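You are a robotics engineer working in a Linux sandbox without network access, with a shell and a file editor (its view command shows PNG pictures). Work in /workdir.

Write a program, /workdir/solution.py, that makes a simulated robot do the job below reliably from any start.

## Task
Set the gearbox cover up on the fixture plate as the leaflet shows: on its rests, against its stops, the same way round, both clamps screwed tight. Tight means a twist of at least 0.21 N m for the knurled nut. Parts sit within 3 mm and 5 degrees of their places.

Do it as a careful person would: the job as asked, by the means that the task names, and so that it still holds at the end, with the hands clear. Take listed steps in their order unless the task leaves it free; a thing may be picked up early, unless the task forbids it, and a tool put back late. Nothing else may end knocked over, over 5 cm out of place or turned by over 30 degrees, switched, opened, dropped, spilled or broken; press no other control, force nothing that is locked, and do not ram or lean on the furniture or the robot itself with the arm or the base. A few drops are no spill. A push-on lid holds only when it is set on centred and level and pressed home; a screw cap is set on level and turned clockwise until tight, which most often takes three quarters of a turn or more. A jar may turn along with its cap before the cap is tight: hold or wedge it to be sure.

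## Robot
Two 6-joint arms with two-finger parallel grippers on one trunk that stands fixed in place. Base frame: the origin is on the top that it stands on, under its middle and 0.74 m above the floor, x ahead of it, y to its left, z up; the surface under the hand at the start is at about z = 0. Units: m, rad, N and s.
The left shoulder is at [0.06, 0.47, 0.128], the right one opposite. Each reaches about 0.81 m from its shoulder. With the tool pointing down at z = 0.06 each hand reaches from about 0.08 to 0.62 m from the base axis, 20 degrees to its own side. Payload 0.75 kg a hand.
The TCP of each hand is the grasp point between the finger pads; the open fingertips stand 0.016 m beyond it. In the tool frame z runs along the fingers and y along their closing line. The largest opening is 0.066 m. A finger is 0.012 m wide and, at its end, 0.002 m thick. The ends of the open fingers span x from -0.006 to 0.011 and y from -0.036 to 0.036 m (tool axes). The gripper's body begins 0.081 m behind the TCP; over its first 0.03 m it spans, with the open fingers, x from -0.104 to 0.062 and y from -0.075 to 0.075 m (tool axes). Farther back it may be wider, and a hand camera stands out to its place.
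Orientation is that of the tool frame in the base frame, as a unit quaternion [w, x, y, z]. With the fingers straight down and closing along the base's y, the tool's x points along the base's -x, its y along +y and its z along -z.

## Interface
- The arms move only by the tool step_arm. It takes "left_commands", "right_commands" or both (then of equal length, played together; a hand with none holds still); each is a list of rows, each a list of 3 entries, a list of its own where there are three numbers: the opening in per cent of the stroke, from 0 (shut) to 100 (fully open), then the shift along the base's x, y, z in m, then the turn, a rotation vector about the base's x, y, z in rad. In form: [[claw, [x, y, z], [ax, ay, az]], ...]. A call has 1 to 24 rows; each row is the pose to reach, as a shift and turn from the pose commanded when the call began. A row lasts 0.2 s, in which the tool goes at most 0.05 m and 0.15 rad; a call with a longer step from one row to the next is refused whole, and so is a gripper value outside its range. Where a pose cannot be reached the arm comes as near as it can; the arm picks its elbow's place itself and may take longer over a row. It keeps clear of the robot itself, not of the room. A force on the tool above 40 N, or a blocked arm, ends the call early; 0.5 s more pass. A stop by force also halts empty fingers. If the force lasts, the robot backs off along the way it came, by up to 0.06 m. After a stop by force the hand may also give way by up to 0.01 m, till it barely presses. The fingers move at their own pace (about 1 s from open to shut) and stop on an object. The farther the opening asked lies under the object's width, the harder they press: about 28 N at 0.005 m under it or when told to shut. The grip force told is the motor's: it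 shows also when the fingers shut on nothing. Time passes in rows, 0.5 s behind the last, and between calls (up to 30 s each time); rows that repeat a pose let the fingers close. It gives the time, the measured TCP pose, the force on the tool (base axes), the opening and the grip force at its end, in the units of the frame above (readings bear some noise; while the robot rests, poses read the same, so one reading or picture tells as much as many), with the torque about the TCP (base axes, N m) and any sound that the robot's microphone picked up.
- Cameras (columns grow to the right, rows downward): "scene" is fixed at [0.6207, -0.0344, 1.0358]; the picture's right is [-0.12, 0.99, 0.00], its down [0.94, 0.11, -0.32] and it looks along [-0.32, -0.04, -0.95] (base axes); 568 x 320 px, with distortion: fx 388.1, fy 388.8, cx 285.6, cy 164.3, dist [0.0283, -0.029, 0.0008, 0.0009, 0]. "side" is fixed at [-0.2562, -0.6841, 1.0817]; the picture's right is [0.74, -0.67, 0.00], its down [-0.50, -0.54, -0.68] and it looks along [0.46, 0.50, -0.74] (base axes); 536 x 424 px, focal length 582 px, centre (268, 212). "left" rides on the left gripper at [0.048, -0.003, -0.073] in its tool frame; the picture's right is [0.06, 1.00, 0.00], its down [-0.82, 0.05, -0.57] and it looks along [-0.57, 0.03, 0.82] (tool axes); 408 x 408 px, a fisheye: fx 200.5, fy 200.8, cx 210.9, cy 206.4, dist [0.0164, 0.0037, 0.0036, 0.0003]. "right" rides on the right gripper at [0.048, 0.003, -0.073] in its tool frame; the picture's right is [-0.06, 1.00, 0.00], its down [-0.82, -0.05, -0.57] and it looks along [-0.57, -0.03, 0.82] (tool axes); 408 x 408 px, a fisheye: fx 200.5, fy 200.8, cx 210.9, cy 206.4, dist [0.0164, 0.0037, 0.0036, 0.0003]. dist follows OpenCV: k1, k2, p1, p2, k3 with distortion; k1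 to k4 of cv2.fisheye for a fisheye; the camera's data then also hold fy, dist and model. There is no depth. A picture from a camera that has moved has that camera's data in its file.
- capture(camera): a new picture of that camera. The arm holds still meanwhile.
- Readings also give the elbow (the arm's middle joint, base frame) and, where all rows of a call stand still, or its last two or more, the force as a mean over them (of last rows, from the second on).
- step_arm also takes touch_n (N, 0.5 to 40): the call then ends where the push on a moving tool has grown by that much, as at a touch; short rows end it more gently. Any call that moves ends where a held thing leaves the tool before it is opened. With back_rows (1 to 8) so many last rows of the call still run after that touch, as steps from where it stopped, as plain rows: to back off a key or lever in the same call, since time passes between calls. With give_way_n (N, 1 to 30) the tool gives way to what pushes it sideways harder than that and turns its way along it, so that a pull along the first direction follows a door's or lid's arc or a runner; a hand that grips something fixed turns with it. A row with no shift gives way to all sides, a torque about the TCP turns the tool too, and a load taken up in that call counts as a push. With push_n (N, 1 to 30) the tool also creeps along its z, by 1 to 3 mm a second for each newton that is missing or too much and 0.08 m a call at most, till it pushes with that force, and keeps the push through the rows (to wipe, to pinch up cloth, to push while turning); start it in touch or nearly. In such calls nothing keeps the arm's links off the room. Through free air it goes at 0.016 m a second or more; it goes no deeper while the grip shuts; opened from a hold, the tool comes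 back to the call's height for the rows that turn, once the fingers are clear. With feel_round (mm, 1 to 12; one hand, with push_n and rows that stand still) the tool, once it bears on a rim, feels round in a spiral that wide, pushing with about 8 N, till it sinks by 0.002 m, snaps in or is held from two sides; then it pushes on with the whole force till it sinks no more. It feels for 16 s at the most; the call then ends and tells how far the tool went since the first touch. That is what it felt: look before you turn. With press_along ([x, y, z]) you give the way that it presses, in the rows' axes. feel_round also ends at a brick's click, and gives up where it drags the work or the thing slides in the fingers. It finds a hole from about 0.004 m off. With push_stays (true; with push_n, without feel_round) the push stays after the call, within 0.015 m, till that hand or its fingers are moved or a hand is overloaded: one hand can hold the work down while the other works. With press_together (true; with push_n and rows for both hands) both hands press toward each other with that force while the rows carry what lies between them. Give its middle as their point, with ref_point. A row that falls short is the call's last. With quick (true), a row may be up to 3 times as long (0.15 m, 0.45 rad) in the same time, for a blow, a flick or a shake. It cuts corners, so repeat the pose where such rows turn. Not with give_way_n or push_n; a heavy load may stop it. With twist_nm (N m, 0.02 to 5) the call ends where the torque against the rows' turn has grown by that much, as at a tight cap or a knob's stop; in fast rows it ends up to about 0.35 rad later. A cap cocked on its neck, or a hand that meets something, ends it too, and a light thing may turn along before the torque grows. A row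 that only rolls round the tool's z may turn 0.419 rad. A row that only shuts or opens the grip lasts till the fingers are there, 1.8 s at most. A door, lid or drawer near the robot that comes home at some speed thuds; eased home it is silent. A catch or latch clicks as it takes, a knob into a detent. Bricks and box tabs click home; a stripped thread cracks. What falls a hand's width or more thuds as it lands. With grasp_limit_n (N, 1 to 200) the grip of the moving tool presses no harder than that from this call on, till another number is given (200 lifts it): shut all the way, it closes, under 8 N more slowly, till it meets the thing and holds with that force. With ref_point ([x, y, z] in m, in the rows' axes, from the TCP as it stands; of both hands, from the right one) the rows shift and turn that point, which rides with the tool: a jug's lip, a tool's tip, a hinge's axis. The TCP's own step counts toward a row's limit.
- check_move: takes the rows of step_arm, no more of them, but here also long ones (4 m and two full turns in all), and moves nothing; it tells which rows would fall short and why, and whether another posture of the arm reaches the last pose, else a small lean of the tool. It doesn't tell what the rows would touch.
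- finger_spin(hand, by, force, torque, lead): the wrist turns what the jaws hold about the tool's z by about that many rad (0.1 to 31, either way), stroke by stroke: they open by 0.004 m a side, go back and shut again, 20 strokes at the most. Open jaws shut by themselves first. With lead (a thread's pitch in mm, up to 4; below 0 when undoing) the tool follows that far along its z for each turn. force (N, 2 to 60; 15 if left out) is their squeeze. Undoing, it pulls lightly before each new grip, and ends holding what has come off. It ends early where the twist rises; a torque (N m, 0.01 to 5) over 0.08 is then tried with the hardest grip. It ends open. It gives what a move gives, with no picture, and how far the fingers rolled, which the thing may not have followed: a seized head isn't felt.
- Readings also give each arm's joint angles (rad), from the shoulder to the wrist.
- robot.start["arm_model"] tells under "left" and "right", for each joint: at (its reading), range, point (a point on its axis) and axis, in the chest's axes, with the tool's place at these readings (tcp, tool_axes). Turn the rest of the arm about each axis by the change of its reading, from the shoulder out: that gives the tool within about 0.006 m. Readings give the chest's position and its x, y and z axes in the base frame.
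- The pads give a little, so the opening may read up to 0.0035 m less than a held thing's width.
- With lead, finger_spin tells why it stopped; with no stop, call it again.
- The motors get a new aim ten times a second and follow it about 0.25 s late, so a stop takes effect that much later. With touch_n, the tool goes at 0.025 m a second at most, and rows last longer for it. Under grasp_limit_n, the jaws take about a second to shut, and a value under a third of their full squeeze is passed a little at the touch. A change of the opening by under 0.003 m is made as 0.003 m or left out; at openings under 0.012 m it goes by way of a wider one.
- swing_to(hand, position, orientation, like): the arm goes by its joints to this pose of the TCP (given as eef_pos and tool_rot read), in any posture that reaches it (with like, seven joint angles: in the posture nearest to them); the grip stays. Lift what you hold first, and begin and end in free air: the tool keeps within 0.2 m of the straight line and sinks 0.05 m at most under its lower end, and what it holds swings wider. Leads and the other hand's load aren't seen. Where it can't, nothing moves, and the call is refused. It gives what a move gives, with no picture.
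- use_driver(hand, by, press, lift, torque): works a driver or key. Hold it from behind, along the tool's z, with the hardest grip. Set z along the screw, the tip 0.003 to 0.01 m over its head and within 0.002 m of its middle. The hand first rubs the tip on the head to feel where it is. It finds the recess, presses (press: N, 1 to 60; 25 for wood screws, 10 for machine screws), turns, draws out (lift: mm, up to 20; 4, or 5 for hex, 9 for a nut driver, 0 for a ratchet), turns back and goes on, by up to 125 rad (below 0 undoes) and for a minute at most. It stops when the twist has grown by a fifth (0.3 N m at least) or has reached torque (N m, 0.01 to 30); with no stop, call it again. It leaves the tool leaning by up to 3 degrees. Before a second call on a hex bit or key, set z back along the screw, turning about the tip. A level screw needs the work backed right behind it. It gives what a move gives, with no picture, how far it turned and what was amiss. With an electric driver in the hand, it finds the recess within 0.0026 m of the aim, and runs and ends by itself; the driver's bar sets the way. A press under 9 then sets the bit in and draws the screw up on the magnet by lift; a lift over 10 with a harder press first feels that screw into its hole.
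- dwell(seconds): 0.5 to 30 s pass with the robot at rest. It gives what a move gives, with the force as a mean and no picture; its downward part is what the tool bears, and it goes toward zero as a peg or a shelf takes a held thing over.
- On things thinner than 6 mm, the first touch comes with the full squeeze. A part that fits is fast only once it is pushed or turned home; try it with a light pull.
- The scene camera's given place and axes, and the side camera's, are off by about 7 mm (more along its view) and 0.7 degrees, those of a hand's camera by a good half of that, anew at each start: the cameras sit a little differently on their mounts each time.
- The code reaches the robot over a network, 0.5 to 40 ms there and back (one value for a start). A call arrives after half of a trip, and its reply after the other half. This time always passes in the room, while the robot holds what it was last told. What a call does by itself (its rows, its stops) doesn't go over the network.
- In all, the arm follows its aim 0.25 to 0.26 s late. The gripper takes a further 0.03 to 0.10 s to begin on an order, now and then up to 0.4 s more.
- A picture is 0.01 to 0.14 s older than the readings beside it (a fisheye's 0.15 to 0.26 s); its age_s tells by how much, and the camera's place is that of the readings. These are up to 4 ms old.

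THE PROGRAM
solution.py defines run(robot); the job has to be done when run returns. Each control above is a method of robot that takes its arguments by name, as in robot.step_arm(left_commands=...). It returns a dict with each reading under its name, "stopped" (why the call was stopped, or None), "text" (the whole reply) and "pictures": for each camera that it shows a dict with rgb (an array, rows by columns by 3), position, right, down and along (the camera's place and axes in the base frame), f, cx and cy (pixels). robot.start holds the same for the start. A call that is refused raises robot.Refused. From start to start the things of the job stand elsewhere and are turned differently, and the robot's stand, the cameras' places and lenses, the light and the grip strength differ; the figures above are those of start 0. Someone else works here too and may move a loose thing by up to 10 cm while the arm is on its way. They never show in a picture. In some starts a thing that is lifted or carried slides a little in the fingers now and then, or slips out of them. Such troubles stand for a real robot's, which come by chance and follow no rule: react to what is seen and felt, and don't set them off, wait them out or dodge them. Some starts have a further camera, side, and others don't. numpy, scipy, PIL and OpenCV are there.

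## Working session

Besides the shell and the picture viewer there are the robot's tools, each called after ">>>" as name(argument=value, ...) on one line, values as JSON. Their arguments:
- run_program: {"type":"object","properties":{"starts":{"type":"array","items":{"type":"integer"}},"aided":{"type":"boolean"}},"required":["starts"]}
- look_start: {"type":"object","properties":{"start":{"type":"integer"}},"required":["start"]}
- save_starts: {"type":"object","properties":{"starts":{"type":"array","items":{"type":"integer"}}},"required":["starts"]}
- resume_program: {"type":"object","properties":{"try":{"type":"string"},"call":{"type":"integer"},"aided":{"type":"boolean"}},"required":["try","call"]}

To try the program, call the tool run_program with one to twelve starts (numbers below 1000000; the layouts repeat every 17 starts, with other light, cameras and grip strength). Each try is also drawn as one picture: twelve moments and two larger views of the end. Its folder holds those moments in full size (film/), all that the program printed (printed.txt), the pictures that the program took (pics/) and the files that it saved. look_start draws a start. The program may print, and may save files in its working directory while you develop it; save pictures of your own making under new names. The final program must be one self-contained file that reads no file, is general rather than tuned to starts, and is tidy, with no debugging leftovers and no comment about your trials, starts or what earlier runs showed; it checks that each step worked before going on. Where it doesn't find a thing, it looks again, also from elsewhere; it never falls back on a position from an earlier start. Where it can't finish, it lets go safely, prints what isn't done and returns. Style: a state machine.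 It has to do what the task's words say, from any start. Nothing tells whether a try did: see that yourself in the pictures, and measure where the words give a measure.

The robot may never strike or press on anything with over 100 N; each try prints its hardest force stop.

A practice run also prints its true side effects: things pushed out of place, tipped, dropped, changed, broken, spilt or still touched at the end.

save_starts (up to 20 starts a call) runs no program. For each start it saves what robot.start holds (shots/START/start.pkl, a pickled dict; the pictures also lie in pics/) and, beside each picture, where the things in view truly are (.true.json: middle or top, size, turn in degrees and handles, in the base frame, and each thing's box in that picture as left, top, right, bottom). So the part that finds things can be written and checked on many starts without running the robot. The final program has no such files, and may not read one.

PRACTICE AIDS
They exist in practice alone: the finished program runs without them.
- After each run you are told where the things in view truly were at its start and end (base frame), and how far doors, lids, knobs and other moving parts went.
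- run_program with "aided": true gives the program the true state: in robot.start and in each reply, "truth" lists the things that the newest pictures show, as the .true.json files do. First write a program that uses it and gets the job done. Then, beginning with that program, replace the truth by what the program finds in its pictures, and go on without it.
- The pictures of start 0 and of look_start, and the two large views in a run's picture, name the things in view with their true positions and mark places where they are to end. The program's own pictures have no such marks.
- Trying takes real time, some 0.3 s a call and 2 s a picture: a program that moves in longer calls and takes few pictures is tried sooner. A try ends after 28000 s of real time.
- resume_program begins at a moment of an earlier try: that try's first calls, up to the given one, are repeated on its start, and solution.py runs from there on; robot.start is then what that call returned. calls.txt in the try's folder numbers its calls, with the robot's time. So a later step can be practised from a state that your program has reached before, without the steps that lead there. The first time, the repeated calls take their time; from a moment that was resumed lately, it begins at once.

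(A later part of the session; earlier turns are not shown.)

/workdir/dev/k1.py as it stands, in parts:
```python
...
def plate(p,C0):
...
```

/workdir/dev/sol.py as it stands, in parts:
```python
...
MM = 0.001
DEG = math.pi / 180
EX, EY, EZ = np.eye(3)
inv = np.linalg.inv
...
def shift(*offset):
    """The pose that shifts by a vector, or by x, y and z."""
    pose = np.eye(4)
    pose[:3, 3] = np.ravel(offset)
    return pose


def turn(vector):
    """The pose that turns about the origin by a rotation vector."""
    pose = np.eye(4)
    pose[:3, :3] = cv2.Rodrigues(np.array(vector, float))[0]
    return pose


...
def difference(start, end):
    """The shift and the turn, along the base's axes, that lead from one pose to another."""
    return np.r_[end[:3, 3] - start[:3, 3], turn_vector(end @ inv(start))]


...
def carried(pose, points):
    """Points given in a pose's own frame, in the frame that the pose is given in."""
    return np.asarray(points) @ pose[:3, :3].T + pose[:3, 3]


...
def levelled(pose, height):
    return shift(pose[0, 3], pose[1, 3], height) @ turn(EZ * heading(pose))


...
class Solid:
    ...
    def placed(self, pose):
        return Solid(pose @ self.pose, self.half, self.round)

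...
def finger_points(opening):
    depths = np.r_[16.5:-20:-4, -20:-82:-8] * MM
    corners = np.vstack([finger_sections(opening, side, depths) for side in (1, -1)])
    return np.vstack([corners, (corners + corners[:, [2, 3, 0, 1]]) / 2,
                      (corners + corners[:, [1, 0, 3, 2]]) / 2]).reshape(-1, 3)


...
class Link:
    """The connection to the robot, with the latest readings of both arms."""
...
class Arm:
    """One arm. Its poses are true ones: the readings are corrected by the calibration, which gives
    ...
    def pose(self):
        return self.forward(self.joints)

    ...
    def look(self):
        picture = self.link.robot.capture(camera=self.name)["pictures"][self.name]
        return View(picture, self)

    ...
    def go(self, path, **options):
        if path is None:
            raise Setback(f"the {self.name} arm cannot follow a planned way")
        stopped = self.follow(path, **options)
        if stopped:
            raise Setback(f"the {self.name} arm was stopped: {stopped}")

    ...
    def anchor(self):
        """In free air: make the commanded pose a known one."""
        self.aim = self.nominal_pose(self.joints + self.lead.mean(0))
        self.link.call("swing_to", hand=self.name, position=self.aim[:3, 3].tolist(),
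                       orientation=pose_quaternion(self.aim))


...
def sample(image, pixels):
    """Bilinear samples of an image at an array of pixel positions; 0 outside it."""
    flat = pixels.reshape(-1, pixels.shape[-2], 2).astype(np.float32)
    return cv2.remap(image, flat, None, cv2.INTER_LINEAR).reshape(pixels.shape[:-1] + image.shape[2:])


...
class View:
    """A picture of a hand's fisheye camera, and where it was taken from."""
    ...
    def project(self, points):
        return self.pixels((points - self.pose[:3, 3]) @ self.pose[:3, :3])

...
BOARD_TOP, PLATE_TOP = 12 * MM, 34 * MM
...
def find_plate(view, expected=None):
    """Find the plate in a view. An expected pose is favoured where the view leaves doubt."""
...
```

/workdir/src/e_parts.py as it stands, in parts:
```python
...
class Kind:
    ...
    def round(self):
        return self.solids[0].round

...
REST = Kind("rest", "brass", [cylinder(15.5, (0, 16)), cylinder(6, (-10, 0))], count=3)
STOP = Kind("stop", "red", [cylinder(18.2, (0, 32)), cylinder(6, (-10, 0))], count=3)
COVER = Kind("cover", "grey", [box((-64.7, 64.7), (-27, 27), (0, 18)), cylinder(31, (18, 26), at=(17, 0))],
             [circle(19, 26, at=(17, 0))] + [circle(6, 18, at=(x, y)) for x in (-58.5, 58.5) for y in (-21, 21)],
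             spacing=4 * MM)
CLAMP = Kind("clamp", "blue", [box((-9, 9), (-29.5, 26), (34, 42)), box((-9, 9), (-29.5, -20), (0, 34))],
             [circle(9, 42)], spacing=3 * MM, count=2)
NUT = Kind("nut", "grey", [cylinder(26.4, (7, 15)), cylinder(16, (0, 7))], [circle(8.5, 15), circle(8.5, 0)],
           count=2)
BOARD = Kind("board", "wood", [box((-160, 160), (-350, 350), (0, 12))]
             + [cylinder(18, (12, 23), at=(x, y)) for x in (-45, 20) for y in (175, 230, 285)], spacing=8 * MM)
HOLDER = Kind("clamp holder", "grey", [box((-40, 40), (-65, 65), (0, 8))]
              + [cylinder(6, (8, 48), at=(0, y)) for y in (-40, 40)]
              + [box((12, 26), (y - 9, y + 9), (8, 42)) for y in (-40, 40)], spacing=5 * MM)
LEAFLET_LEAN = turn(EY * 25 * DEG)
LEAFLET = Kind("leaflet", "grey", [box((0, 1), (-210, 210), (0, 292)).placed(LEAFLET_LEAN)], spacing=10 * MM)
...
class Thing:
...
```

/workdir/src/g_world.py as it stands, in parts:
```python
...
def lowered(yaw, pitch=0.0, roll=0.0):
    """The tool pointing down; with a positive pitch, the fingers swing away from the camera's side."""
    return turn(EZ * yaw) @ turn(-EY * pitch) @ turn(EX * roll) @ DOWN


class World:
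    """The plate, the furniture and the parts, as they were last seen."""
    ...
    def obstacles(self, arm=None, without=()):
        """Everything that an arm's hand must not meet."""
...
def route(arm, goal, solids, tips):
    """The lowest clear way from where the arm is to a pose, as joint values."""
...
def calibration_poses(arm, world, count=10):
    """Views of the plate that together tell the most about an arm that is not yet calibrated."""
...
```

```bash
cd /workdir; cat src/g_world.py; cat build.py dev/base.py dev/x1.py dev/x2.py dev/ld.py dev/t14.py
```

```text
# ----------------------------------------------------------------------------------------------
# What is known of the table, and ways round it
# ----------------------------------------------------------------------------------------------

TABLE = box((-1000, 2000), (-2000, 2000), (-100, 0))
POLE = [cylinder(110, (0, 30)), cylinder(50, (0, 1100))]
UNSURVEYED = [box((150, 700), (-520, 420), (0, 100)), box((500, 700), (-300, 230), (0, 280))]
HOLDER_PLACE, LEAFLET_PLACE = np.array([[60, -230, 12], [174, 25, 0]]) * MM   # roughly, from the board's middle
LEAFLET_STAND = box((0, 110), (-212, 212), (0, 294)).placed(LEAFLET_LEAN)
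FINGER_ROOM = box((-25, 27), (-62, 62), (-81, 17))
DOWN = turn(EY * math.pi)


def lowered(yaw, pitch=0.0, roll=0.0):
    """The tool pointing down; with a positive pitch, the fingers swing away from the camera's side."""
    return turn(EZ * yaw) @ turn(-EY * pitch) @ turn(EX * roll) @ DOWN


class World:
    """The plate, the furniture and the parts, as they were last seen."""

    def __init__(self, arms):
        self.arms = arms
        self.plate = None
        self.board = self.holder = None
        self.furniture = list(UNSURVEYED)
        self.parts = []

    def obstacles(self, arm=None, without=()):
        """Everything that an arm's hand must not meet."""
        solids = [TABLE] + POLE + self.furniture
        if self.plate is not None:
            solids += Thing(PLATE, self.plate).solids
        solids += [solid for part in self.parts if part not in without for solid in part.solids]
        for other in self.arms:
            if arm is not None and other is not arm:
                solids += [solid.placed(other.pose) for solid in HAND_BODY + [FINGER_ROOM]]
        return solids

    def floors(self, place):
        """The heights that a part near a place may rest on."""
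        heights = []
        for slab in (Thing(PLATE, self.plate), self.holder, self.board):
            body = slab.solids[0]
            off = (np.abs(carried(inv(body.pose), place)) - body.half)[:2].max()
            if off < 12 * MM:
                heights.append(body.pose[2, 3] + body.half[2])
            if off < -12 * MM:
                return heights
        return heights + [0.0]

    def find_furniture(self, views):
        ground = grid((0.0, 0.8), (-0.65, 0.65), 4 * MM, BOARD_TOP)
        contrast = colour_map(views, "wood", ground) - colour_map(views, "blue", ground)
        cover = cv2.blur(contrast, tuple(np.round(BOARD.solids[0].half[:2] / (2 * MM)).astype(int).tolist()))
        guess = shift(ground.reshape(-1, 3)[cover.argmax()] * [1, 1, 0])
        board = best_match(BOARD, [guess @ turn(EZ * k * DEG) for k in range(-4, 5)], views, 16 * MM, 2 * MM, 2)
        if board is None or board.score < 0.25:
            raise Setback("the board was not found")
        self.board = board = Thing(BOARD, levelled(board.pose, 0))
        holder = best_match(HOLDER, [board.pose @ shift(HOLDER_PLACE)], views, 0.03, 2 * MM)
        leaflet = best_match(LEAFLET, [board.pose @ shift(LEAFLET_PLACE)], views, 0.08, 2 * MM)
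        if leaflet is None or leaflet.score < 0.25:
            raise Setback("the leaflet was not found")
        self.holder = holder if holder and holder.score > 0.25 else Thing(HOLDER, board.pose @ shift(HOLDER_PLACE))
        self.furniture = board.solids + self.holder.solids + [LEAFLET_STAND.placed(leaflet.pose)]
        return board, holder, leaflet

    def identify(self, kind, place, views, radius=8 * MM):
        """The part of a kind that the views show near a place, if any."""
        views = best_views(views, place)
        part = best_match(kind, resting_poses(kind, place, self.floors(place)), views, radius) if views else None
        return part if part is not None and part.score > kind.least_score else None

    def find_parts(self, kind, views, known, region):
        """All parts of a kind that the views show in a region, besides the known parts."""
        found, tried = [], 0
        for spot in colour_spots(kind, views, region):
            taken = [solid for part in known + found for solid in part.solids] + self.furniture[-1:]
            if gap(taken + (self.board.solids[1:] if kind is NUT else []), spot[None]) < 2 * MM:
                continue
            tried += 1
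            if tried > kind.count + 5:
                break
            part = self.identify(kind, spot, views)
            if part is not None and not any(part.overlaps(other) for other in known):
                rivals = [other for other in found if part.overlaps(other)]
                if all(part.score > other.score for other in rivals):
                    found = [other for other in found if other not in rivals] + [part]
        return sorted(found, key=lambda part: -part.score)


def gap(solids, points, limit=0.05):
    """The least distance between points and solids, as far as it is under a limit."""
    middle = points.mean(0)
    radius = norm(points - middle, axis=1).max()
    near = [solid for solid in solids if solid.distance(middle) < radius + limit]
    return min([limit] + [solid.distance(points).min() for solid in near])


def hand_gap(solids, pose, tips):
    """The room around a hand; tips are the points of its fingers and of what they hold."""
    return min(gap(solids, carried(pose, tips)), gap(solids, carried(pose, BODY_POINTS)) - 5 * MM)


def raised(arm, pose, height):
    """A pose lifted to a height, and drawn toward the shoulder if that would stretch the arm."""
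    rise = max(0.0, height - pose[2, 3])
    wrist = pose[:3, 3] - pose[:3, 2] * HAND_LENGTH - arm.shoulder
    reach = math.sqrt(max(max(norm(wrist), 0.55) ** 2 - (wrist[2] + rise) ** 2, 0.01))
    pull = min(1.0, reach / norm(wrist[:2])) - 1
    return shift(wrist[0] * pull, wrist[1] * pull, rise) @ pose


def route(arm, goal, solids, tips):
    """The lowest clear way from where the arm is to a pose, as joint values."""
    start = arm.pose
    margin = min(15 * MM, hand_gap(solids, start, tips) - MM, hand_gap(solids, goal, tips) - MM)
    for height in np.r_[0, max(start[2, 3], goal[2, 3]) + np.array([0, 15, 30, 50, 80, 120, 170]) * MM]:
        first, second = raised(arm, start, height), raised(arm, goal, height)
        up, down = arm.line(start, first), arm.line(second, goal)
        if up is None or down is None:
            continue
        begin, end = arm.inverse(first), arm.inverse(second)
        count = math.ceil(max(np.abs(end - begin) / [0.05, 0.05, 0.07, 0.1, 0.1, 0.12]) + 1e-6)
        path = up + list(np.linspace(begin, end, count + 1)[1:]) + down
        if all(hand_gap(solids, arm.forward(joints), tips) >= margin for joints in path):
            return path
    return None


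def vantage(arm, orientation, point, distance, above=10 * DEG):
    """The tool pose from which the camera sees a point a little off its axis, clear of the fingers."""
    sight = carried(arm.mount, np.array([0, -math.sin(above), math.cos(above)]) * distance)
    return shift(point) @ orientation @ shift(-sight)


def spread(entries, distance, count):
    """Choose entries that lie far apart, beginning with the first."""
    chosen = entries[:1]
    while len(chosen) < min(count, len(entries)):
        chosen.append(max(entries, key=lambda entry: min(distance(entry, other) for other in chosen)))
    return chosen


SIGHTING_SCATTER = np.array([0.35 * MM] * 3 + [0.12 * DEG] * 3)


def calibration_poses(arm, world, count=10):
    """Views of the plate that together tell the most about an arm that is not yet calibrated."""
    solids, tips, size = world.obstacles(arm), finger_points(STROKE), len(BUILD_ERRORS)
    poses = [vantage(arm, lowered(yaw * DEG, pitch * DEG, roll * DEG), world.plate[:3, 3], distance)
             for yaw, pitch, roll, distance
             in itertools.product(range(0, 360, 30), (-45, -15, 15), (-30, 0, 30), (0.18, 0.3))]
    postures = [arm.inverse(pose) for pose in poses if arm.strain(pose) < 0.7 and hand_gap(solids, pose, tips) > 0.025]
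    local = [inv(arm.forward(joints) @ arm.mount) @ world.plate for joints in postures]
    slopes = np.zeros((len(postures), 6, size))
    for k, step in enumerate(0.05 * np.eye(size)):
        arm.adjust(step)
        slopes[..., k] = [difference(world.plate, arm.forward(joints) @ arm.mount @ seen) / SIGHTING_SCATTER / 0.05
                          for joints, seen in zip(postures, local)]
    arm.adjust(np.zeros(size))
    gains, known, chosen = slopes.transpose(0, 2, 1) @ slopes, np.eye(size), []
    for _ in range(count):
        best = np.argmax(np.linalg.slogdet(known + gains)[1])
        known, gains[best] = known + gains[best], 0
        chosen.append(postures[best])
    return [arm.forward(joints) for joints in sorted(chosen, key=lambda joints: joints[5])]


def calibrate(arms, sightings, plate):
    """Fit the arms' calibrations to sightings (arm, view, plate's pose) of the plate.

    Returns the plate's pose and the misfit of each sighting in standard deviations.
    """
    seen = [(arm, view.joints, inv(view.pose) @ pose) for arm, view, pose in sightings]

    def misfits(vector):
        for arm, calibration in zip(arms, vector[3:].reshape(len(arms), -1)):
            arm.adjust(calibration)
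        pose = plate @ shift(*vector[:2] * MM, 0) @ turn(EZ * vector[2] * DEG)
        return pose, np.array([difference(pose, arm.forward(joints) @ arm.mount @ local) / SIGHTING_SCATTER
                               for arm, joints, local in seen])

    fit = least_squares(lambda vector: np.r_[misfits(vector)[1].ravel(), vector[3:]],
                        np.zeros(3 + len(BUILD_ERRORS) * len(arms)), loss="soft_l1", f_scale=2.0, max_nfev=40)
    pose, errors = misfits(fit.x)
    return pose, np.sqrt((errors ** 2).mean(1))


import sys,glob
# build.py [extra files...] : solution.py = src/*.py + extras ; also dev/sol.py (importable)
core=''.join(open(f).read() for f in sorted(glob.glob('/workdir/src/*.py')))
open('/workdir/dev/sol.py','w').write(core)
if len(sys.argv)>1 and sys.argv[1]=='-': sys.exit()
open('/workdir/solution.py','w').write(core+''.join('\n\n'+open(f).read() for f in sys.argv[1:]))
# ---- development aids ----
import pickle, time
np.set_printoptions(precision=2,suppress=True,linewidth=170)
NAMES={'rest button':REST,'stop post':STOP,'cast gearbox cover':COVER,'heel clamp':CLAMP,'knurled nut':NUT}
LOG=[]; TRUTH=[]; TAG=['']
def mmd(d): return np.round(np.asarray(d)*([1e3]*3+[1/DEG]*3),1).tolist()
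def mm(d): return np.round(np.asarray(d)*1e3,1).tolist()
def _look(self):
    r=self.link.robot.capture(camera=self.name); p=r['pictures'][self.name]; v=View(p,self)
    v.truth=r.get('truth') or []; v.index=len(LOG); TRUTH[:]=v.truth
    e=dict(pic={k:x for k,x in p.items() if k!='rgb'},png=cv2.imencode('.png',p['rgb'])[1].tobytes(),arm=self.name,width=self.width,offset=self.offset.copy(),foot=self.foot.copy(),mount=self.mount.copy(),nominal=self.nominal_mount,truth=v.truth,tag=TAG[0])
    LOG.append(e)
    with open('views.pkl','ab') as f: pickle.dump(e,f)
    return v
Arm.look=_look
def true_part(t):
    k=NAMES[t['name']]; c={REST:(0,0,3),STOP:(0,0,11),COVER:(0,0,13),CLAMP:(0,-2,21),NUT:(0,0,7.5)}[k]
    return Part(k,shift(t['centre'])@turn(EZ*t['yaw']*DEG)@turn(EX*t['tilt']*DEG)@shift(-np.array(c)*MM))
def true_things(robot):
    out=[]
    for t in robot.start['truth']:
        if not any(t['name']==o['name'] and t['centre']==o['centre'] for o in out): out.append(t)
    return out
def true_plate(T):
    t=[t for t in T if t['name']=='fixture plate'][0]
    return shift(*t['centre'][:2],PLATE_TOP)@turn(EZ*t['yaw']*DEG)
class Dev:
    def __init__(s,robot):
        s.link=Link(robot); s.left,s.right=s.arms=[Arm(s.link,'left'),Arm(s.link,'right')]; s.world=World(s.arms); s.robot=robot
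    def travel(s,arm,goal,load=None,without=()):
        tips=finger_points(arm.opening if load is None else arm.width)
        if load is not None: tips=np.vstack([tips,load])
        arm.go(route(arm,goal,s.world.obstacles(arm,without),tips))
    def park(s,arm): s.travel(arm,shift(0.25,arm.side*0.36,0.2)@lowered(-arm.side*0.5))
    def calibrate(s):
        for a in s.arms: a.anchor()
        v=s.right.look(); s.world.plate=levelled(find_plate(v).pose,PLATE_TOP); samples=[]
        s.park(s.left)
        for a in (s.right,s.left):
            for p in calibration_poses(a,s.world):
                s.travel(a,p); v=a.look(); g=find_plate(v,s.world.plate)
                if g: samples.append((a,v,g.pose))
            s.park(a)
        s.world.plate,e=calibrate(s.arms,samples,s.world.plate)
        print('cal',len(e),'max %.1f rms %.2f'%(e.max(),np.sqrt((e**2).mean())),'plate err',mmd(difference(true_plate(true_things(s.robot)),s.world.plate)),'t',s.link.readings['clock'])
        pickle.dump(dict(cal={a.name:(a.offset,a.mount,a.foot) for a in s.arms},plate=s.world.plate,truth=true_things(s.robot),lead={a.name:a.lead for a in s.arms},aim={a.name:a.aim for a in s.arms},nominal={a.name:a.nominal_mount for a in s.arms},samples=[(a.name,v.joints,inv(v.pose)@p) for a,v,p in samples]),open('cal.pkl','wb'))
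def run(robot):
    d=Dev(robot); TAG[0]='cal'; d.calibrate(); W=d.world
    T=true_things(robot); b=[t for t in T if t['name'].endswith('board')][0]['centre']
    W.parts=[true_part(t) for t in T if t['name'] in NAMES]
    W.furniture=[box((b[0]*1e3-160,b[0]*1e3+160),(b[1]*1e3-350,b[1]*1e3+350),(0,24)),box((0,100),(-230,230),(0,290)).placed(shift(b[0]+.172,-.04,0)@turn(EY*22*DEG))]
    for a,pts in ((d.left,[(.3,.3,0),(.5,.3,0),(.5,.12,0),(.3,.1,0)]),(d.right,[(.3,-.38,0),(.48,-.38,0),(.46,-.12,0),(.3,-.15,0)])):
        TAG[0]='survey'
        for p in pts:
            c=[vantage(a,lowered(y*DEG,pt*DEG),np.array(p),.26) for pt in(-15,0) for y in (0,-a.side*30,-a.side*60)]
            c=[q for q in c if a.strain(q)<1 and hand_gap(W.obstacles(a),q,finger_points(STROKE))>.02]
            d.travel(a,c[0]); a.look()
        for part in W.parts:
            if (part.middle[1]>0.03)!=(a is d.left): continue
            TAG[0]='close '+part.kind.name+' %d'%W.parts.index(part)
            c=[vantage(a,lowered(y*DEG,pt*DEG),part.middle,.14 if part.kind is not COVER else .17) for pt in(0,) for y in range(-180,180,20)]
            c=[q for q in c if a.strain(q)<1 and hand_gap(W.obstacles(a),q,finger_points(STROKE))>.012]
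            c.sort(key=a.strain)
            for q in spread(c,lambda x,y:norm(x[:3,0]-y[:3,0]),3):
                try: d.travel(a,q); a.look()
                except Setback as e: print(e)
        d.park(a)
    print('done',len(LOG),d.link.readings['clock'], (d.left.lead*1e3).round(),(d.right.lead*1e3).round())
from sol import *
import pickle,glob,time,os
np.set_printoptions(precision=2,suppress=True,linewidth=170)
NAMES={'rest button':REST,'stop post':STOP,'cast gearbox cover':COVER,'heel clamp':CLAMP,'knurled nut':NUT}
def mmd(d): return np.round(np.asarray(d)*([1e3]*3+[1/DEG]*3),1).tolist()
def mm(d): return np.round(np.asarray(d)*1e3,1).tolist()
class FA(Arm):
    width=0
    def __init__(s,name,nominal,offset,mount,width=STROKE,foot=np.eye(4)):
        s.foot=foot;s.cast=np.zeros(2,np.float32)
        s.name=name;s.side=1 if name=='left' else -1;s.shoulder=SHOULDER*[1,s.side,1];s.nominal_mount=nominal;s.offset=offset;s.mount=mount;s.width=width
def entries(run):
    out=[]
    with open(f'/workdir/runs/{run}/views.pkl','rb') as f:
        while True:
            try: out.append(pickle.load(f))
            except EOFError: break
    return out
def mkview(e,cal=None):
    o,m,ft=(e["offset"],e["mount"],e.get("foot",np.eye(4))) if cal is None else (tuple(cal[e["arm"]])+(np.eye(4),))[:3]
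    a=FA(e['arm'],e['nominal'],o,m,e["width"],ft)
    v=View(dict(e['pic'],rgb=cv2.imdecode(np.frombuffer(e['png'],np.uint8),1)),a);v.truth=e['truth'];v.tag=e['tag'];v.arm=a
    return v
def cal(run): return pickle.load(open(f'/workdir/runs/{run}/cal.pkl','rb'))
def true_plate(T):
    t=[t for t in T if t['name']=='fixture plate'][0]
    return shift(*t['centre'][:2],PLATE_TOP)@turn(EZ*t['yaw']*DEG)
def runs(*pats): return [os.path.basename(r) for p in pats for r in sorted(glob.glob(f'/workdir/runs/{p}_start*'),key=lambda r:int(r.split('start')[1]))]
def show(ims,out,cols=4,scale=1):
    ims=[cv2.resize(np.clip(i,0,255).astype(np.uint8),None,fx=scale,fy=scale,interpolation=cv2.INTER_CUBIC) if scale!=1 else np.clip(i,0,255).astype(np.uint8) for i in ims]
    H=max(i.shape[0] for i in ims);W=max(i.shape[1] for i in ims);S=np.zeros((-(-len(ims)//cols)*H,cols*W,3),np.uint8)
    for k,i in enumerate(ims): S[k//cols*H:k//cols*H+i.shape[0],k%cols*W:k%cols*W+i.shape[1]]=i if i.ndim==3 else i[...,None]
    cv2.imwrite(f'/workdir/v/{out}.png',S[...,::-1])
def true_part(t):
    k=NAMES[t['name']]; c={REST:(0,0,3),STOP:(0,0,11),COVER:(0,0,13),CLAMP:(0,-2,21),NUT:(0,0,7.5)}[k]
    return Thing(k,shift(t['centre'])@turn(EZ*t['yaw']*DEG)@turn(EX*t['tilt']*DEG)@shift(-np.array(c)*MM))
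def centre(th): return carried(th.pose,np.array({REST:(0,0,3),STOP:(0,0,11),COVER:(0,0,13),CLAMP:(0,-2,21),NUT:(0,0,7.5)}[th.kind])*MM)
def draw(v,things,R=None,s=3,mask=False):
    im=cv2.resize(v.rgb*((.6+.4*v.free[...,None]) if mask else 1),None,fx=s,fy=s,interpolation=cv2.INTER_CUBIC)
    for th in things:
        for o in outlines(th,[v]):
            for p in o.pixels: cv2.circle(im,tuple(np.round((p+.5)*s-.5).astype(int).tolist()),1,(0,255,0) if th.kind is not NUT else (255,0,255),-1)
    if R: im=cv2.getRectSubPix(im,(2*R*s,2*R*s),tuple(np.clip(v.project(things[0].middle)*s,0,408*s).tolist()))
    return im[::-1,::-1]
def views_of(r,CAL=None):
    V=[];E=entries(r);W=true_plate(cal(r)['truth']);cast={}
    for e in E:
        v=mkview(e,CAL and CAL[r])
        if e['arm'] not in cast and v.shows(W[:3,3]).all() and e['tag']=='cal' and find_plate(v):
            p=carried(find_plate(v).pose,HOLES+[.009,0,0]);cast[e['arm']]=np.median(sample(v.tint,v.project(p))[v.shows(p)],0)
        V.append(v)
    for v in V: v.tint-=cast[v.arm.name]-v.arm.cast
    return V
from ld import *
import sys
CAL=pickle.load(open('CAL.pkl','rb'))
for r in runs('006','007')[int(sys.argv[1])::int(sys.argv[2])]:
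    V=[v for v in views_of(r,CAL) if v.tag=='survey'];T=cal(r)['truth'];W=World([]);W.plate=true_plate(T);t0=time.time()
    b,h,l=W.find_furniture(V);B=[t for t in T if t['name'].endswith('board')][0]['centre']
    line=f"{r[4:]} board {mm(b.pose[:2,3]-B[:2])} holder {mm(h.pose[:3,3]-B)} {h.score:.2f} leaf {mm(l.pose[:3,3]*[1,1,1]-[B[0],0,0])} {heading(l.pose)/DEG:.1f} {l.score:.2f} {[t['centre'][1] for t in T if t['name']=='leaflet']}\n   "
    known=[]
    for k,n in((COVER,1),(CLAMP,2),(STOP,3),(REST,3),(NUT,2)):
        F=W.find_parts(k,V,known,((.1,.7),(-.55,.45)));known+=F[:n];line+=' '+k.name+':'
        TT=[t for t in T if NAMES.get(t['name']) is k]
        for f in F:
            t=min(TT,key=lambda t:norm(centre(f)-t['centre']));d=norm(centre(f)-t['centre'])*1e3
            line+=' %.2f'%f.score+('(%.0f%s)'%(d,'' if abs(f.tilt/DEG-t['tilt'])<6 else ' T%d/%d'%(f.tilt/DEG,t['tilt'])) if d<15 else '(X%d,%d)'%tuple(f.middle[:2]*1e3))
    print(line,'%.0fs'%(time.time()-t0),flush=True)
```

View /workdir/start0/pics/000_scene.png

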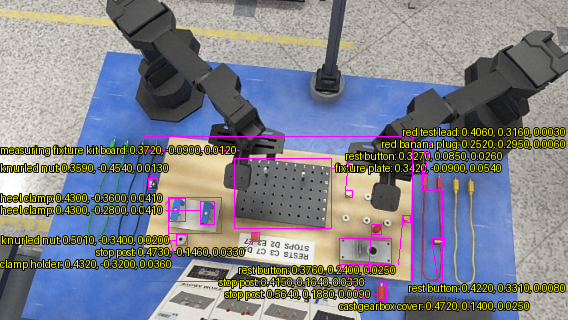

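```bash
cd /workdir; cat dev/lay.py; cd dev; python lay.py; ls ../runs; ls ../v | tail -30
```

```text
import json,glob
def things(s):
    out=[]
    for f in sorted(glob.glob(f'/workdir/shots/{s}/pics/*.true.json')):
        for t in json.load(open(f))['things']:
            if not any(t['name']==o['name'] and t['centre']==o['centre'] for o in out): out.append(t)
    return out
if __name__=='__main__':
  N={'fixture plate':'P','rest button':'r','stop post':'s','cast gearbox cover':'C','heel clamp':'k','knurled nut':'n','measuring fixture kit board':'B'}
  for s in range(17):
    T=things(s);line=f'{s}:'
    for n,c in N.items():
        for t in T:
            if t['name']==n:
                p=t['centre'];line+=f" {c}({p[0]*1e3:.0f},{p[1]*1e3:.0f}"+(f",{p[2]*1e3:.0f}" if c in 'rsn' else '')+(f" y{t['yaw']:.0f}" if c in 'PCk' or t['tilt'] else '')+(f" t{t['tilt']}" if t['tilt'] else '')+')'
    print(line)
0: P(342,-90 y-90) r(327,85,26) r(422,331,8 y5 t90) r(376,240,25) s(473,-146,33) s(415,164,33) s(564,188,9 y89 t90) C(472,140 y93) k(430,-280 y-90) k(430,-360 y-90) n(501,-340,20) n(359,-454,13 y177 t90) B(372,-90)
1: P(342,-40 y-90) r(378,213,20 y-22 t90) r(327,190,26) r(327,160,25) s(457,-33,33) s(342,233,33) s(404,307,33) C(472,190 y93) k(430,-230 y-90) k(430,-310 y-90) n(322,-320,20) n(392,-379,20) B(372,-40)
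2: P(292,-90 y-90) r(310,208,20 y66 t90) r(294,243,25) r(373,253,25) s(430,-48,33) s(449,240,33) s(515,199,9 y90 t90) C(422,140 y93) k(380,-280 y-90) k(380,-360 y-90) n(291,-397,20) n(359,-456,13 y32 t90) B(322,-90)
3: P(292,-90 y-90) r(243,211,20 y-110 t90) r(268,50,20 y-23 t90) r(476,215,25) s(328,101,21 y154 t90) s(389,285,12 y-14 t75) s(305,188,33) C(422,140 y93) k(380,-280 y-90) k(380,-360 y-90) n(272,-245,20) n(363,-454,13 y-2 t90) B(322,-90)
4: P(394,-42 y-73) r(350,239,25) r(433,292,25) r(308,217,20 y-159 t90) s(362,138,33) s(470,309,33) s(525,246,33) C(472,190 y93) k(430,-230 y-90) k(430,-310 y-90) n(322,-230,20) n(351,-317,20) B(372,-40)
5: P(374,-40 y-14) r(412,211,25) r(359,187,25) r(327,245,26) s(363,121,21 y-112 t90) s(456,301,33) s(402,295,33) C(472,190 y93) k(430,-230 y-90) k(430,-310 y-90) n(509,-349,20) n(349,-342,20) B(372,-40)
6: P(375,-67 y-23) r(375,164,20 y157 t90) r(385,248,25) r(470,252,25) s(363,76,21 y-41 t90) s(427,241,33) s(351,227,21 y145 t90) C(472,140 y93) k(430,-280 y-90) k(430,-360 y-90) n(322,-280,20) n(353,-344,20) B(372,-90)
7: P(336,-98 y-2) r(304,180,25) r(277,140,26) r(370,235,25) s(334,22,33) s(410,252,33) s(309,213,33) C(422,140 y93) k(380,-280 y-90) k(380,-360 y-90) n(381,-425,20) n(466,-351,20) B(322,-90)
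8: P(342,-40 y-90) r(370,185,25) r(343,233,25) r(459,299,25) s(479,77,33) s(398,280,33) s(333,170,33) C(472,190 y93) k(430,-230 y-90) k(430,-310 y-90) n(351,-264,20) n(406,-400,12 y-65 t53) B(372,-40)
9: P(342,-40 y-90) r(334,158,20 y-163 t90) r(476,283,25) r(604,251,8 y-122 t90) s(477,-61,33) s(322,223,33) s(433,321,21) C(472,190 y93) k(430,-230 y-90) k(430,-310 y-90) n(391,-399,13 y89 t56) n(356,-307,20) B(372,-40)
10: P(342,-90 y-90) r(405,207,25) r(363,162,25) r(384,269,13) s(497,-76,33) s(322,216,33) s(484,245,33) C(472,140 y93) k(430,-280 y-90) k(430,-360 y-90) n(450,-449,13 y121 t62) n(363,-455,13 y-5 t90) B(372,-90)
11: P(292,-90 y-90) r(291,231,25) r(308,157,25) r(375,313,13 y-177 t180) s(283,-239,33) s(409,248,33) s(317,195,33) C(422,140 y93) k(380,-280 y-90) k(380,-360 y-90) n(297,-390,20) n(401,-414,20) B(322,-90)
12: P(342,-90 y-90) r(439,272,13) r(373,254,25) r(593,203,13 y83 t180) s(345,129,22 y-59 t90) s(390,215,33) s(335,241,33) C(472,140 y93) k(430,-280 y-90) k(430,-360 y-90) n(321,-306,20) n(504,-403,20) B(372,-90)
13: P(290,-103 y-173) r(324,178,25) r(296,232,25) r(277,195,26) s(437,19,33) s(260,182,21 y22 t90) s(349,218,33) C(422,140 y93) k(380,-280 y-90) k(380,-360 y-90) n(272,-280,20) n(463,-335,20) B(322,-90)
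14: P(292,-90 y-90) r(296,147,25) r(428,251,25) r(327,228,25) s(404,-169,33) s(492,202,21) s(304,181,33) C(422,140 y93) k(380,-280 y-90) k(380,-360 y-90) n(347,-449,12 y-57 t57) n(310,-338,20) B(322,-90)
15: P(342,-90 y-90) r(328,213,25) r(410,160,25) r(497,238,25) s(455,-57,33) s(381,244,33) s(420,257,33) C(472,140 y93) k(430,-280 y-90) k(430,-360 y-90) n(325,-375,20) n(385,-427,20) B(372,-90)
16: P(292,-90 y-90) r(269,100,25) r(446,243,25) r(299,244,25) s(448,-129,33) s(363,169,22 y111 t90) s(315,157,21 y114 t90) C(422,140 y93) k(380,-280 y-90) k(380,-360 y-90) n(272,-280,20) n(275,-449,13 y1 t57) B(322,-90)
002_start11
003_start0
004_start0
004_start13
004_start4
005_start1
006_start0
007_start1
007_start10
007_start11
007_start12
007_start2
007_start3
007_start4
007_start5
007_start6
007_start7
007_start8
007_start9
a.png
b.png
c.png
d.png
g0.png
g1.png
g2.png
g3.png
```

```bash
cd /workdir; ls start0/pics; python -c "
import json
for t in json.load(open('start0/pics/000_scene.true.json'))['things']: print(t)
"; cat sheet.py up.py; cat dev/t13.py dev/t15.py
```

```text
000_left.json
000_left.png
000_right.json
000_right.png
000_scene.json
000_scene.png
000_side.json
000_side.png
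import sys,cv2,numpy as np
# sheet.py out cols scale [crop=x0,y0,x1,y1] files...   (hand pictures are turned upright)
out,cols,s=sys.argv[1],int(sys.argv[2]),float(sys.argv[3]); fs=sys.argv[4:]
crop=None
if fs[0].startswith('crop='): crop=list(map(int,fs[0][5:].split(','))); fs=fs[1:]
ims=[]
for f in fs:
    im=cv2.imread(f); hand=im.shape[:2]==(408,408)
    if crop: im=im[crop[1]:crop[3],crop[0]:crop[2]]
    if hand: im=im[::-1,::-1]
    im=cv2.resize(im,None,fx=s,fy=s,interpolation=cv2.INTER_CUBIC)
    cv2.putText(im,f.split('/')[-1][:-4],(5,18),0,0.6,(0,255,0),2); ims.append(im)
H=max(i.shape[0] for i in ims);W=max(i.shape[1] for i in ims)
rows=-(-len(ims)//cols); S=np.zeros((rows*H,cols*W,3),np.uint8)
for k,i in enumerate(ims): S[k//cols*H:k//cols*H+i.shape[0],k%cols*W:k%cols*W+i.shape[1]]=i
cv2.imwrite(out,S)
import sys,cv2
# up.py out scale file [x0 y0 x1 y1]
out,s,f=sys.argv[1],float(sys.argv[2]),sys.argv[3]
im=cv2.imread(f)
if len(sys.argv)>4:
    x0,y0,x1,y1=map(int,sys.argv[4:8]); im=im[y0:y1,x0:x1]
if len(sys.argv)>8: im=im[::-1,::-1]
cv2.imwrite(out,cv2.resize(im,None,fx=s,fy=s,interpolation=cv2.INTER_CUBIC))
# dimension fit
from ld import *
import sol
CAL=pickle.load(open('CAL.pkl','rb'))
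data={}
for r in runs('006','007'):
    V=views_of(r,CAL);T=[t for t in cal(r)['truth'] if t['name'] in NAMES]
    for i,t in enumerate(T):
        k=NAMES[t['name']];vs=[v for v in V if v.tag==f'close {k.name} {i}']
        if len(vs)<3 or t['tilt']: continue
        th=refined(refined(true_part(t),vs,LEVEL),vs,LEVEL)
        if th.score>.45: data.setdefault(k,[]).append((th,vs if (int(r.split("start")[1])%3==0 and sum(l[1] is not None and l[3]==r for l in data.get(k,[]))==0) else None,centre(th)-t["centre"],r))
for k,L in data.items():
    E=np.array([l[2] for l in L])*1e3;print(k.name,len(L),'score',np.percentile([l[0].score for l in L],(0,50,100)),'mean',E.mean(0),'sd',E.std(0))
def mk(name,p):
    if name=='cover': return Kind("cover","grey",[box((-p[0],p[0]),(-p[1],p[1]),(0,p[2])),cylinder(p[3],(p[2],p[4]),at=(p[5],0))],[circle(p[6],p[4],at=(p[5],0))]+[circle(p[7],p[2],at=(x,y)) for x in(-p[8],p[8]) for y in(-p[9],p[9])],spacing=4*MM)
    if name=='clamp': return Kind("clamp","blue",[box((-p[0],p[0]),(-p[1],p[2]),(p[3],42)),box((-p[0],p[0]),(-p[1],-p[4]),(p[6],p[3]))],[circle(p[5],42)],spacing=3*MM)
    if name=='nut': return Kind("nut","grey",[cylinder(p[0],(p[1],15)),cylinder(16,(0,5))],[circle(p[2],15)])
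    if name=='rest': return Kind("rest","brass",[cylinder(p[0],(p[1],16)),cylinder(6,(-10,0))])
    if name=='stop': return Kind("stop","red",[cylinder(p[0],(p[1],32)),cylinder(6,(-10,0))])
for k,p in((COVER,[65,27.5,18,31,26,17,19,6,58.5,21]),(CLAMP,[9,30,26,34,20,9,0]),(NUT,[27,6,8.5]),(REST,[16,0]),(STOP,[19,0])):
    L=[l for l in data[k] if l[1]];p=np.array(p,float)
    def f(p):
        K=mk(k.name,p);return np.mean([refined(Thing(K,th.pose),vs,LEVEL).score for th,vs,_,_ in L])
    for it in range(2):
        for j in range(len(p)):
            d=np.eye(len(p))[j];y=[f(p+s*d) for s in(-1,0,1)];c=y[0]+y[2]-2*y[1]
            p=p+d*(np.clip((y[0]-y[2])/(2*c),-1,1) if c<0 else np.sign(y[2]-y[0]))
    print(k.name,p.round(1),f(p))
from ld import *
CAL=pickle.load(open('CAL.pkl','rb'));r='007_start2'
A=views_of(r,CAL);V=[v for v in A if v.tag=='survey'];T=cal(r)['truth'];W=World([]);W.plate=true_plate(T)
b,h,l=W.find_furniture(V);print([t for t in T if t['name']=='leaflet'])
show([draw(v,[b,h,l],s=2,mask=True) for v in (V[2],V[6])],'a',2)Traceback (most recent call last):
  File "<string>", line 3, in <module>
    for t in json.load(open('start0/pics/000_scene.true.json'))['things']: print(t)
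                       ~~~~^^^^^^^^^^^^^^^^^^^^^^^^^^^^^^^^^^^
FileNotFoundError: [Errno 2] No such file or directory: 'start0/pics/000_scene.true.json'
```

View /workdir/start0/pics/000_side.png

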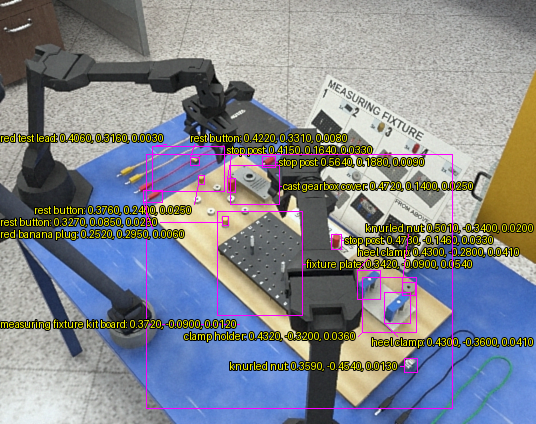

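```bash
cd /workdir; ls runs/007_start7; head -8 runs/007_start7/calls.txt | cut -c1-200; tail -2 runs/007_start7/calls.txt | cut -c1-200; cat runs/007_start7/printed.txt; python -c "
import json
d=json.load(open('shots/7/pics/000_scene.true.json'))
for t in d['things']: print({k:v for k,v in t.items() if k!='box'})
"
```

```text
cal.pkl
calls.txt
film
film.png
pics
printed.txt
solution.py
views.pkl
1 0.8 s swing_to
2 1.5 s swing_to
3 1.5 s capture
4 6.0 s step_arm
5 11.4 s step_arm
6 13.8 s step_arm
7 13.8 s capture
8 17.0 s step_arm
147 334.9 s capture
148 339.1 s step_arm
cal 16 max 0.8 rms 0.56 plate err [-2.9, -1.3, 0.0, 0.0, 0.0, -0.8] t 90.7
done 58 339.1 [[  1.  -6.   1.   1.   3.   6.]
 [ -2. -35. -13.  -1.  -1.  -7.]] [[  4.  -2.   2.  -1.   4.   4.]
 [ -1. -33. -13.  -0.  -2.  -0.]]
{'name': 'fixture plate', 'centre': [0.336, -0.098, 0.054], 'size': [0.244, 0.168, 0.083], 'yaw': -2.0, 'tilt': 0, 'foot_top_z': [0.012, 0.095]}
{'name': 'rest button', 'centre': [0.304, 0.18, 0.025], 'size': [0.016, 0.016, 0.026], 'yaw': 178.0, 'tilt': 0, 'foot_top_z': [0.012, 0.038]}
{'name': 'rest button', 'centre': [0.277, 0.14, 0.026], 'size': [0.016, 0.016, 0.026], 'yaw': -90.0, 'tilt': 0, 'foot_top_z': [0.013, 0.039]}
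{'name': 'rest button', 'centre': [0.37, 0.235, 0.025], 'size': [0.016, 0.016, 0.026], 'yaw': 48.0, 'tilt': 0, 'foot_top_z': [0.012, 0.038]}
{'name': 'stop post', 'centre': [0.334, 0.022, 0.033], 'size': [0.019, 0.019, 0.042], 'yaw': 61.0, 'tilt': 0, 'foot_top_z': [0.012, 0.054]}
{'name': 'stop post', 'centre': [0.41, 0.252, 0.033], 'size': [0.019, 0.019, 0.042], 'yaw': 25.0, 'tilt': 0, 'foot_top_z': [0.012, 0.054]}
{'name': 'stop post', 'centre': [0.309, 0.213, 0.033], 'size': [0.019, 0.019, 0.042], 'yaw': 105.0, 'tilt': 0, 'foot_top_z': [0.012, 0.054]}
{'name': 'cast gearbox cover', 'centre': [0.422, 0.14, 0.025], 'size': [0.13, 0.055, 0.026], 'yaw': 93.0, 'tilt': 0, 'foot_top_z': [0.012, 0.038]}
{'name': 'heel clamp', 'centre': [0.38, -0.28, 0.041], 'size': [0.018, 0.056, 0.042], 'yaw': -90.0, 'tilt': 0, 'foot_top_z': [0.02, 0.062]}
{'name': 'heel clamp', 'centre': [0.38, -0.36, 0.041], 'size': [0.018, 0.056, 0.042], 'yaw': -90.0, 'tilt': 0, 'foot_top_z': [0.02, 0.062]}
{'name': 'knurled nut', 'centre': [0.381, -0.425, 0.02], 'size': [0.028, 0.028, 0.015], 'yaw': 8.0, 'tilt': 0, 'foot_top_z': [0.012, 0.027]}
{'name': 'knurled nut', 'centre': [0.466, -0.351, 0.02], 'size': [0.028, 0.028, 0.015], 'yaw': 97.0, 'tilt': 0, 'foot_top_z': [0.012, 0.027]}
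{'name': 'measuring fixture kit board', 'centre': [0.322, -0.09, 0.012], 'size': [0.7, 0.32, 0.023], 'yaw': -90.0, 'tilt': 0, 'foot_top_z': [0.0, 0.023]}
{'name': 'clamp holder', 'centre': [0.382, -0.32, 0.036], 'size': [0.13, 0.08, 0.048], 'yaw': -90.0, 'tilt': 0, 'foot_top_z': [0.012, 0.06]}
{'name': 'red test lead', 'centre': [0.356, 0.315, 0.003], 'corners': [[0.467, 0.3, 0.002], [0.467, 0.33, 0.002], [0.233, 0.335, 0.006], [0.233, 0.295, 0.006]], 'top_z': 0.006}
{'name': 'red banana plug', 'centre': [0.202, 0.295, 0.006], 'size': [0.012, 0.012, 0.046], 'yaw': -90.0, 'tilt': 90, 'foot_top_z': [0.0, 0.012]}
```

```bash
cd /workdir; cat > dev/base.py <<'EOF'
# ---- development aids ----
import pickle, time, sys, os, glob, types
np.set_printoptions(precision=2,suppress=True,linewidth=170)
NAMES={'rest button':REST,'stop post':STOP,'cast gearbox cover':COVER,'heel clamp':CLAMP,'knurled nut':NUT}
CENTRES={REST:(0,0,3),STOP:(0,0,11),COVER:(0,0,13),CLAMP:(0,-2,21),NUT:(0,0,7.5)}
LOG=[]; TRUTH=[]; TAG=['']; CALLS=[0]
def mmd(d): return np.round(np.asarray(d)*([1e3]*3+[1/DEG]*3),1).tolist()
def mm(d): return np.round(np.asarray(d)*1e3,1).tolist()
class Counted:
    def __init__(s,robot): s._r=robot; s.start=robot.start; s.Refused=robot.Refused
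    def __getattr__(s,n):
        f=getattr(s._r,n)
        def g(**k):
            CALLS[0]+=1; r=f(**k)
            with open('replies.txt','a') as o: o.write('#%d %s %s\n   %s\n'%(CALLS[0],n,{a:(b if 'commands' not in a else '%d rows claw %.0f to %s'%(len(b),b[-1][0],mmd(np.r_[b[-1][1],b[-1][2]]))) for a,b in k.items()},'' if n=='capture' else r['text'].replace('\n',' | ')))
            return r
        return g
def _look(self):
    r=self.link.robot.capture(camera=self.name); p=r['pictures'][self.name]; v=View(p,self)
    v.truth=r.get('truth') or []; v.index=len(LOG); TRUTH[:]=v.truth
    e=dict(pic={k:x for k,x in p.items() if k!='rgb'},png=cv2.imencode('.png',p['rgb'])[1].tobytes(),arm=self.name,width=self.width,offset=self.offset.copy(),foot=self.foot.copy(),mount=self.mount.copy(),nominal=self.nominal_mount,truth=v.truth,tag=TAG[0],cast=self.cast.copy(),call=CALLS[0])
    LOG.append(CALLS[0])
    with open('views.pkl','ab') as f: pickle.dump(e,f)
    return v
Arm.look=_look
def true_part(t,frame=np.eye(4)):
    k=NAMES[t['name']]
    return Thing(k,frame@shift(t['centre'])@turn(EZ*t['yaw']*DEG)@turn(EX*t['tilt']*DEG)@shift(-np.array(CENTRES[k])*MM))
def centre(th): return carried(th.pose,np.array(CENTRES[th.kind])*MM)
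def true_things(robot):
    out=[]
    for t in robot.start['truth']:
        if not any(t['name']==o['name'] and t['centre']==o['centre'] for o in out): out.append(t)
    return out
def true_plate(T):
    t=[t for t in T if t['name']=='fixture plate'][0]
    return shift(*t['centre'][:2],PLATE_TOP)@turn(EZ*t['yaw']*DEG)
G=globals()
class _P(pickle.Pickler):
    def persistent_id(s,o):
        if isinstance(o,Counted): return ('robot',)
        if isinstance(o,Kind): return ('g',[k for k,v in G.items() if v is o][0])
        if isinstance(o,type) and G.get(o.__name__) is o and o.__module__==Arm.__module__: return ('g',o.__name__)
        if isinstance(o,types.MethodType): return ('m',o.__self__,o.__name__)
    def reducer_override(s,o):
        if isinstance(o,type): return NotImplemented
        if G.get(type(o).__name__) is type(o) and type(o).__module__==Arm.__module__ and not isinstance(o,Exception):
            d=dict(o.__dict__)
            if isinstance(o,Link): d['readings']=None
            return (object.__new__,(type(o),),d)
        return NotImplemented
def checkpoint(obj,name=''):
    with open('cp_%04d_%s.pkl'%(CALLS[0],name),'wb') as f: _P(f).dump((CALLS[0],obj))
def restore(path,robot):
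    class U(pickle.Unpickler):
        def persistent_load(s,p): return robot if p[0]=='robot' else G[p[1]] if p[0]=='g' else getattr(p[1],p[2])
    CALLS[0],obj=U(open(glob.glob('/workdir/runs/'+path)[0],'rb')).load()
    obj.link.readings=robot.start
    return obj
EOF
cat > dev/x1.py <<'EOF'
class Dev:
    def __init__(s,robot):
        s.link=Link(robot); s.left,s.right=s.arms=[Arm(s.link,'left'),Arm(s.link,'right')]; s.world=World(s.arms); s.robot=robot
    def travel(s,arm,goal,load=None,without=()):
        tips=finger_points(arm.opening if load is None else arm.width)
        if load is not None: tips=np.vstack([tips,load])
        arm.go(route(arm,goal,s.world.obstacles(arm,without),tips))
    def park(s,arm): s.travel(arm,shift(0.25,arm.side*0.36,0.2)@lowered(-arm.side*0.5))
    def calibrate(s):
        for a in s.arms: a.anchor()
        v=s.right.look(); s.world.plate=levelled(find_plate(v).pose,PLATE_TOP); samples=[]
        s.park(s.left)
        for a in (s.right,s.left):
            tints=[]
            for p in calibration_poses(a,s.world):
                s.travel(a,p); v=a.look(); g=find_plate(v,s.world.plate)
                if g: samples.append((a,v,g.pose)); tints.append(sample(v.tint,v.project(carried(g.pose,g.holes+9*MM*EX))))
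            a.cast=np.median(np.vstack(tints),axis=0)
            s.park(a)
        s.world.plate,e=calibrate(s.arms,samples,s.world.plate)
        s.T=true_things(s.robot); s.frame=s.world.plate@inv(true_plate(s.T))
        print('cal',len(e),'max %.1f rms %.2f'%(e.max(),np.sqrt((e**2).mean())),'plate err',mmd(difference(true_plate(s.T),s.world.plate)),'t',s.link.readings['clock'],s.left.cast,s.right.cast)
        W=s.world; b=[t for t in s.T if t['name'].endswith('board')][0]['centre']
        W.parts=[true_part(t,s.frame) for t in s.T if t['name'] in NAMES]
        W.board=Thing(BOARD,s.frame@shift(b[0],b[1],0)); W.holder=Thing(HOLDER,W.board.pose@shift(HOLDER_PLACE))
        W.furniture=W.board.solids+W.holder.solids+[LEAFLET_STAND.placed(W.board.pose@shift(LEAFLET_PLACE))]
EOF
cat > dev/x2.py <<'EOF'
def run(robot):
    d=Dev(Counted(robot)); TAG[0]='cal'; d.calibrate(); checkpoint(d,'cal')
EOF
sed -i 's/turn(EY \* 25 \* DEG)/turn(EY * 28 * DEG)/; ' src/e_parts.py; sed -i 's/\[174, 25, 0\]/[171, 25, 0]/' src/g_world.py
python build.py dev/base.py dev/x1.py dev/x2.py
```

```text
(no output)
```

>>> run_program(starts=[7], aided=true)

```text
start 7: the program ran to its end; ended at 111 s after 51 calls; force stops 0; side effects: none; picture: runs/008_start7/film.png
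truly, at the start (base frame, m): fixture plate middle [0.336, -0.098, 0.054], turned -2.0 degrees; rest button middle [0.304, 0.18, 0.025], turned 178.0 degrees; rest button middle [0.277, 0.14, 0.026], turned -90.0 degrees; rest button middle [0.37, 0.235, 0.025], turned 48.0 degrees; stop post middle [0.334, 0.022, 0.033], turned 61.0 degrees; stop post middle [0.41, 0.252, 0.033], turned 25.0 degrees; stop post middle [0.309, 0.213, 0.033], turned 105.0 degrees; cast gearbox cover middle [0.422, 0.14, 0.025], turned 93.0 degrees; heel clamp middle [0.38, -0.28, 0.041], turned -90.0 degrees; heel clamp middle [0.38, -0.36, 0.041], turned -90.0 degrees; knurled nut middle [0.381, -0.425, 0.02], turned 8.0 degrees; knurled nut middle [0.466, -0.351, 0.02], turned 97.0 degrees; measuring fixture kit board middle [0.322, -0.09, 0.012], turned -90.0 degrees; clamp holder middle [0.382, -0.32, 0.036], turned -90.0 degrees; red test lead middle [0.356, 0.315, 0.003]; red banana plug middle [0.202, 0.295, 0.006], turned -90.0 degrees
truly, at the end (base frame, m): fixture plate middle [0.336, -0.098, 0.054], turned -2.0 degrees; rest button middle [0.304, 0.18, 0.025], turned 178.0 degrees; rest button middle [0.277, 0.14, 0.026], turned -90.0 degrees; rest button middle [0.37, 0.235, 0.025], turned 48.0 degrees; stop post middle [0.334, 0.022, 0.033], turned 61.0 degrees; stop post middle [0.41, 0.252, 0.033], turned 25.0 degrees; stop post middle [0.309, 0.213, 0.033], turned 105.0 degrees; cast gearbox cover middle [0.422, 0.14, 0.025], turned 93.0 degrees; heel clamp middle [0.38, -0.28, 0.041], turned -90.0 degrees; heel clamp middle [0.38, -0.36, 0.041], turned -90.0 degrees; knurled nut middle [0.381, -0.425, 0.02], turned 8.0 degrees; knurled nut middle [0.466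, -0.351, 0.02], turned 97.0 degrees; yellow banana plug middle [0.202, 0.38, 0.006], turned -90.0 degrees; red banana plug middle [0.202, 0.335, 0.006], turned -90.0 degrees; yellow banana plug middle [0.202, 0.42, 0.006], turned -90.0 degrees; red banana plug middle [0.202, 0.295, 0.006], turned -90.0 degrees
cal 19 max 1.2 rms 0.78 plate err [-0.2, 4.3, 0.0, 0.0, 0.0, 0.8] t 111.2 [ 0.02 -0.04] [ 0.02 -0.04]
```

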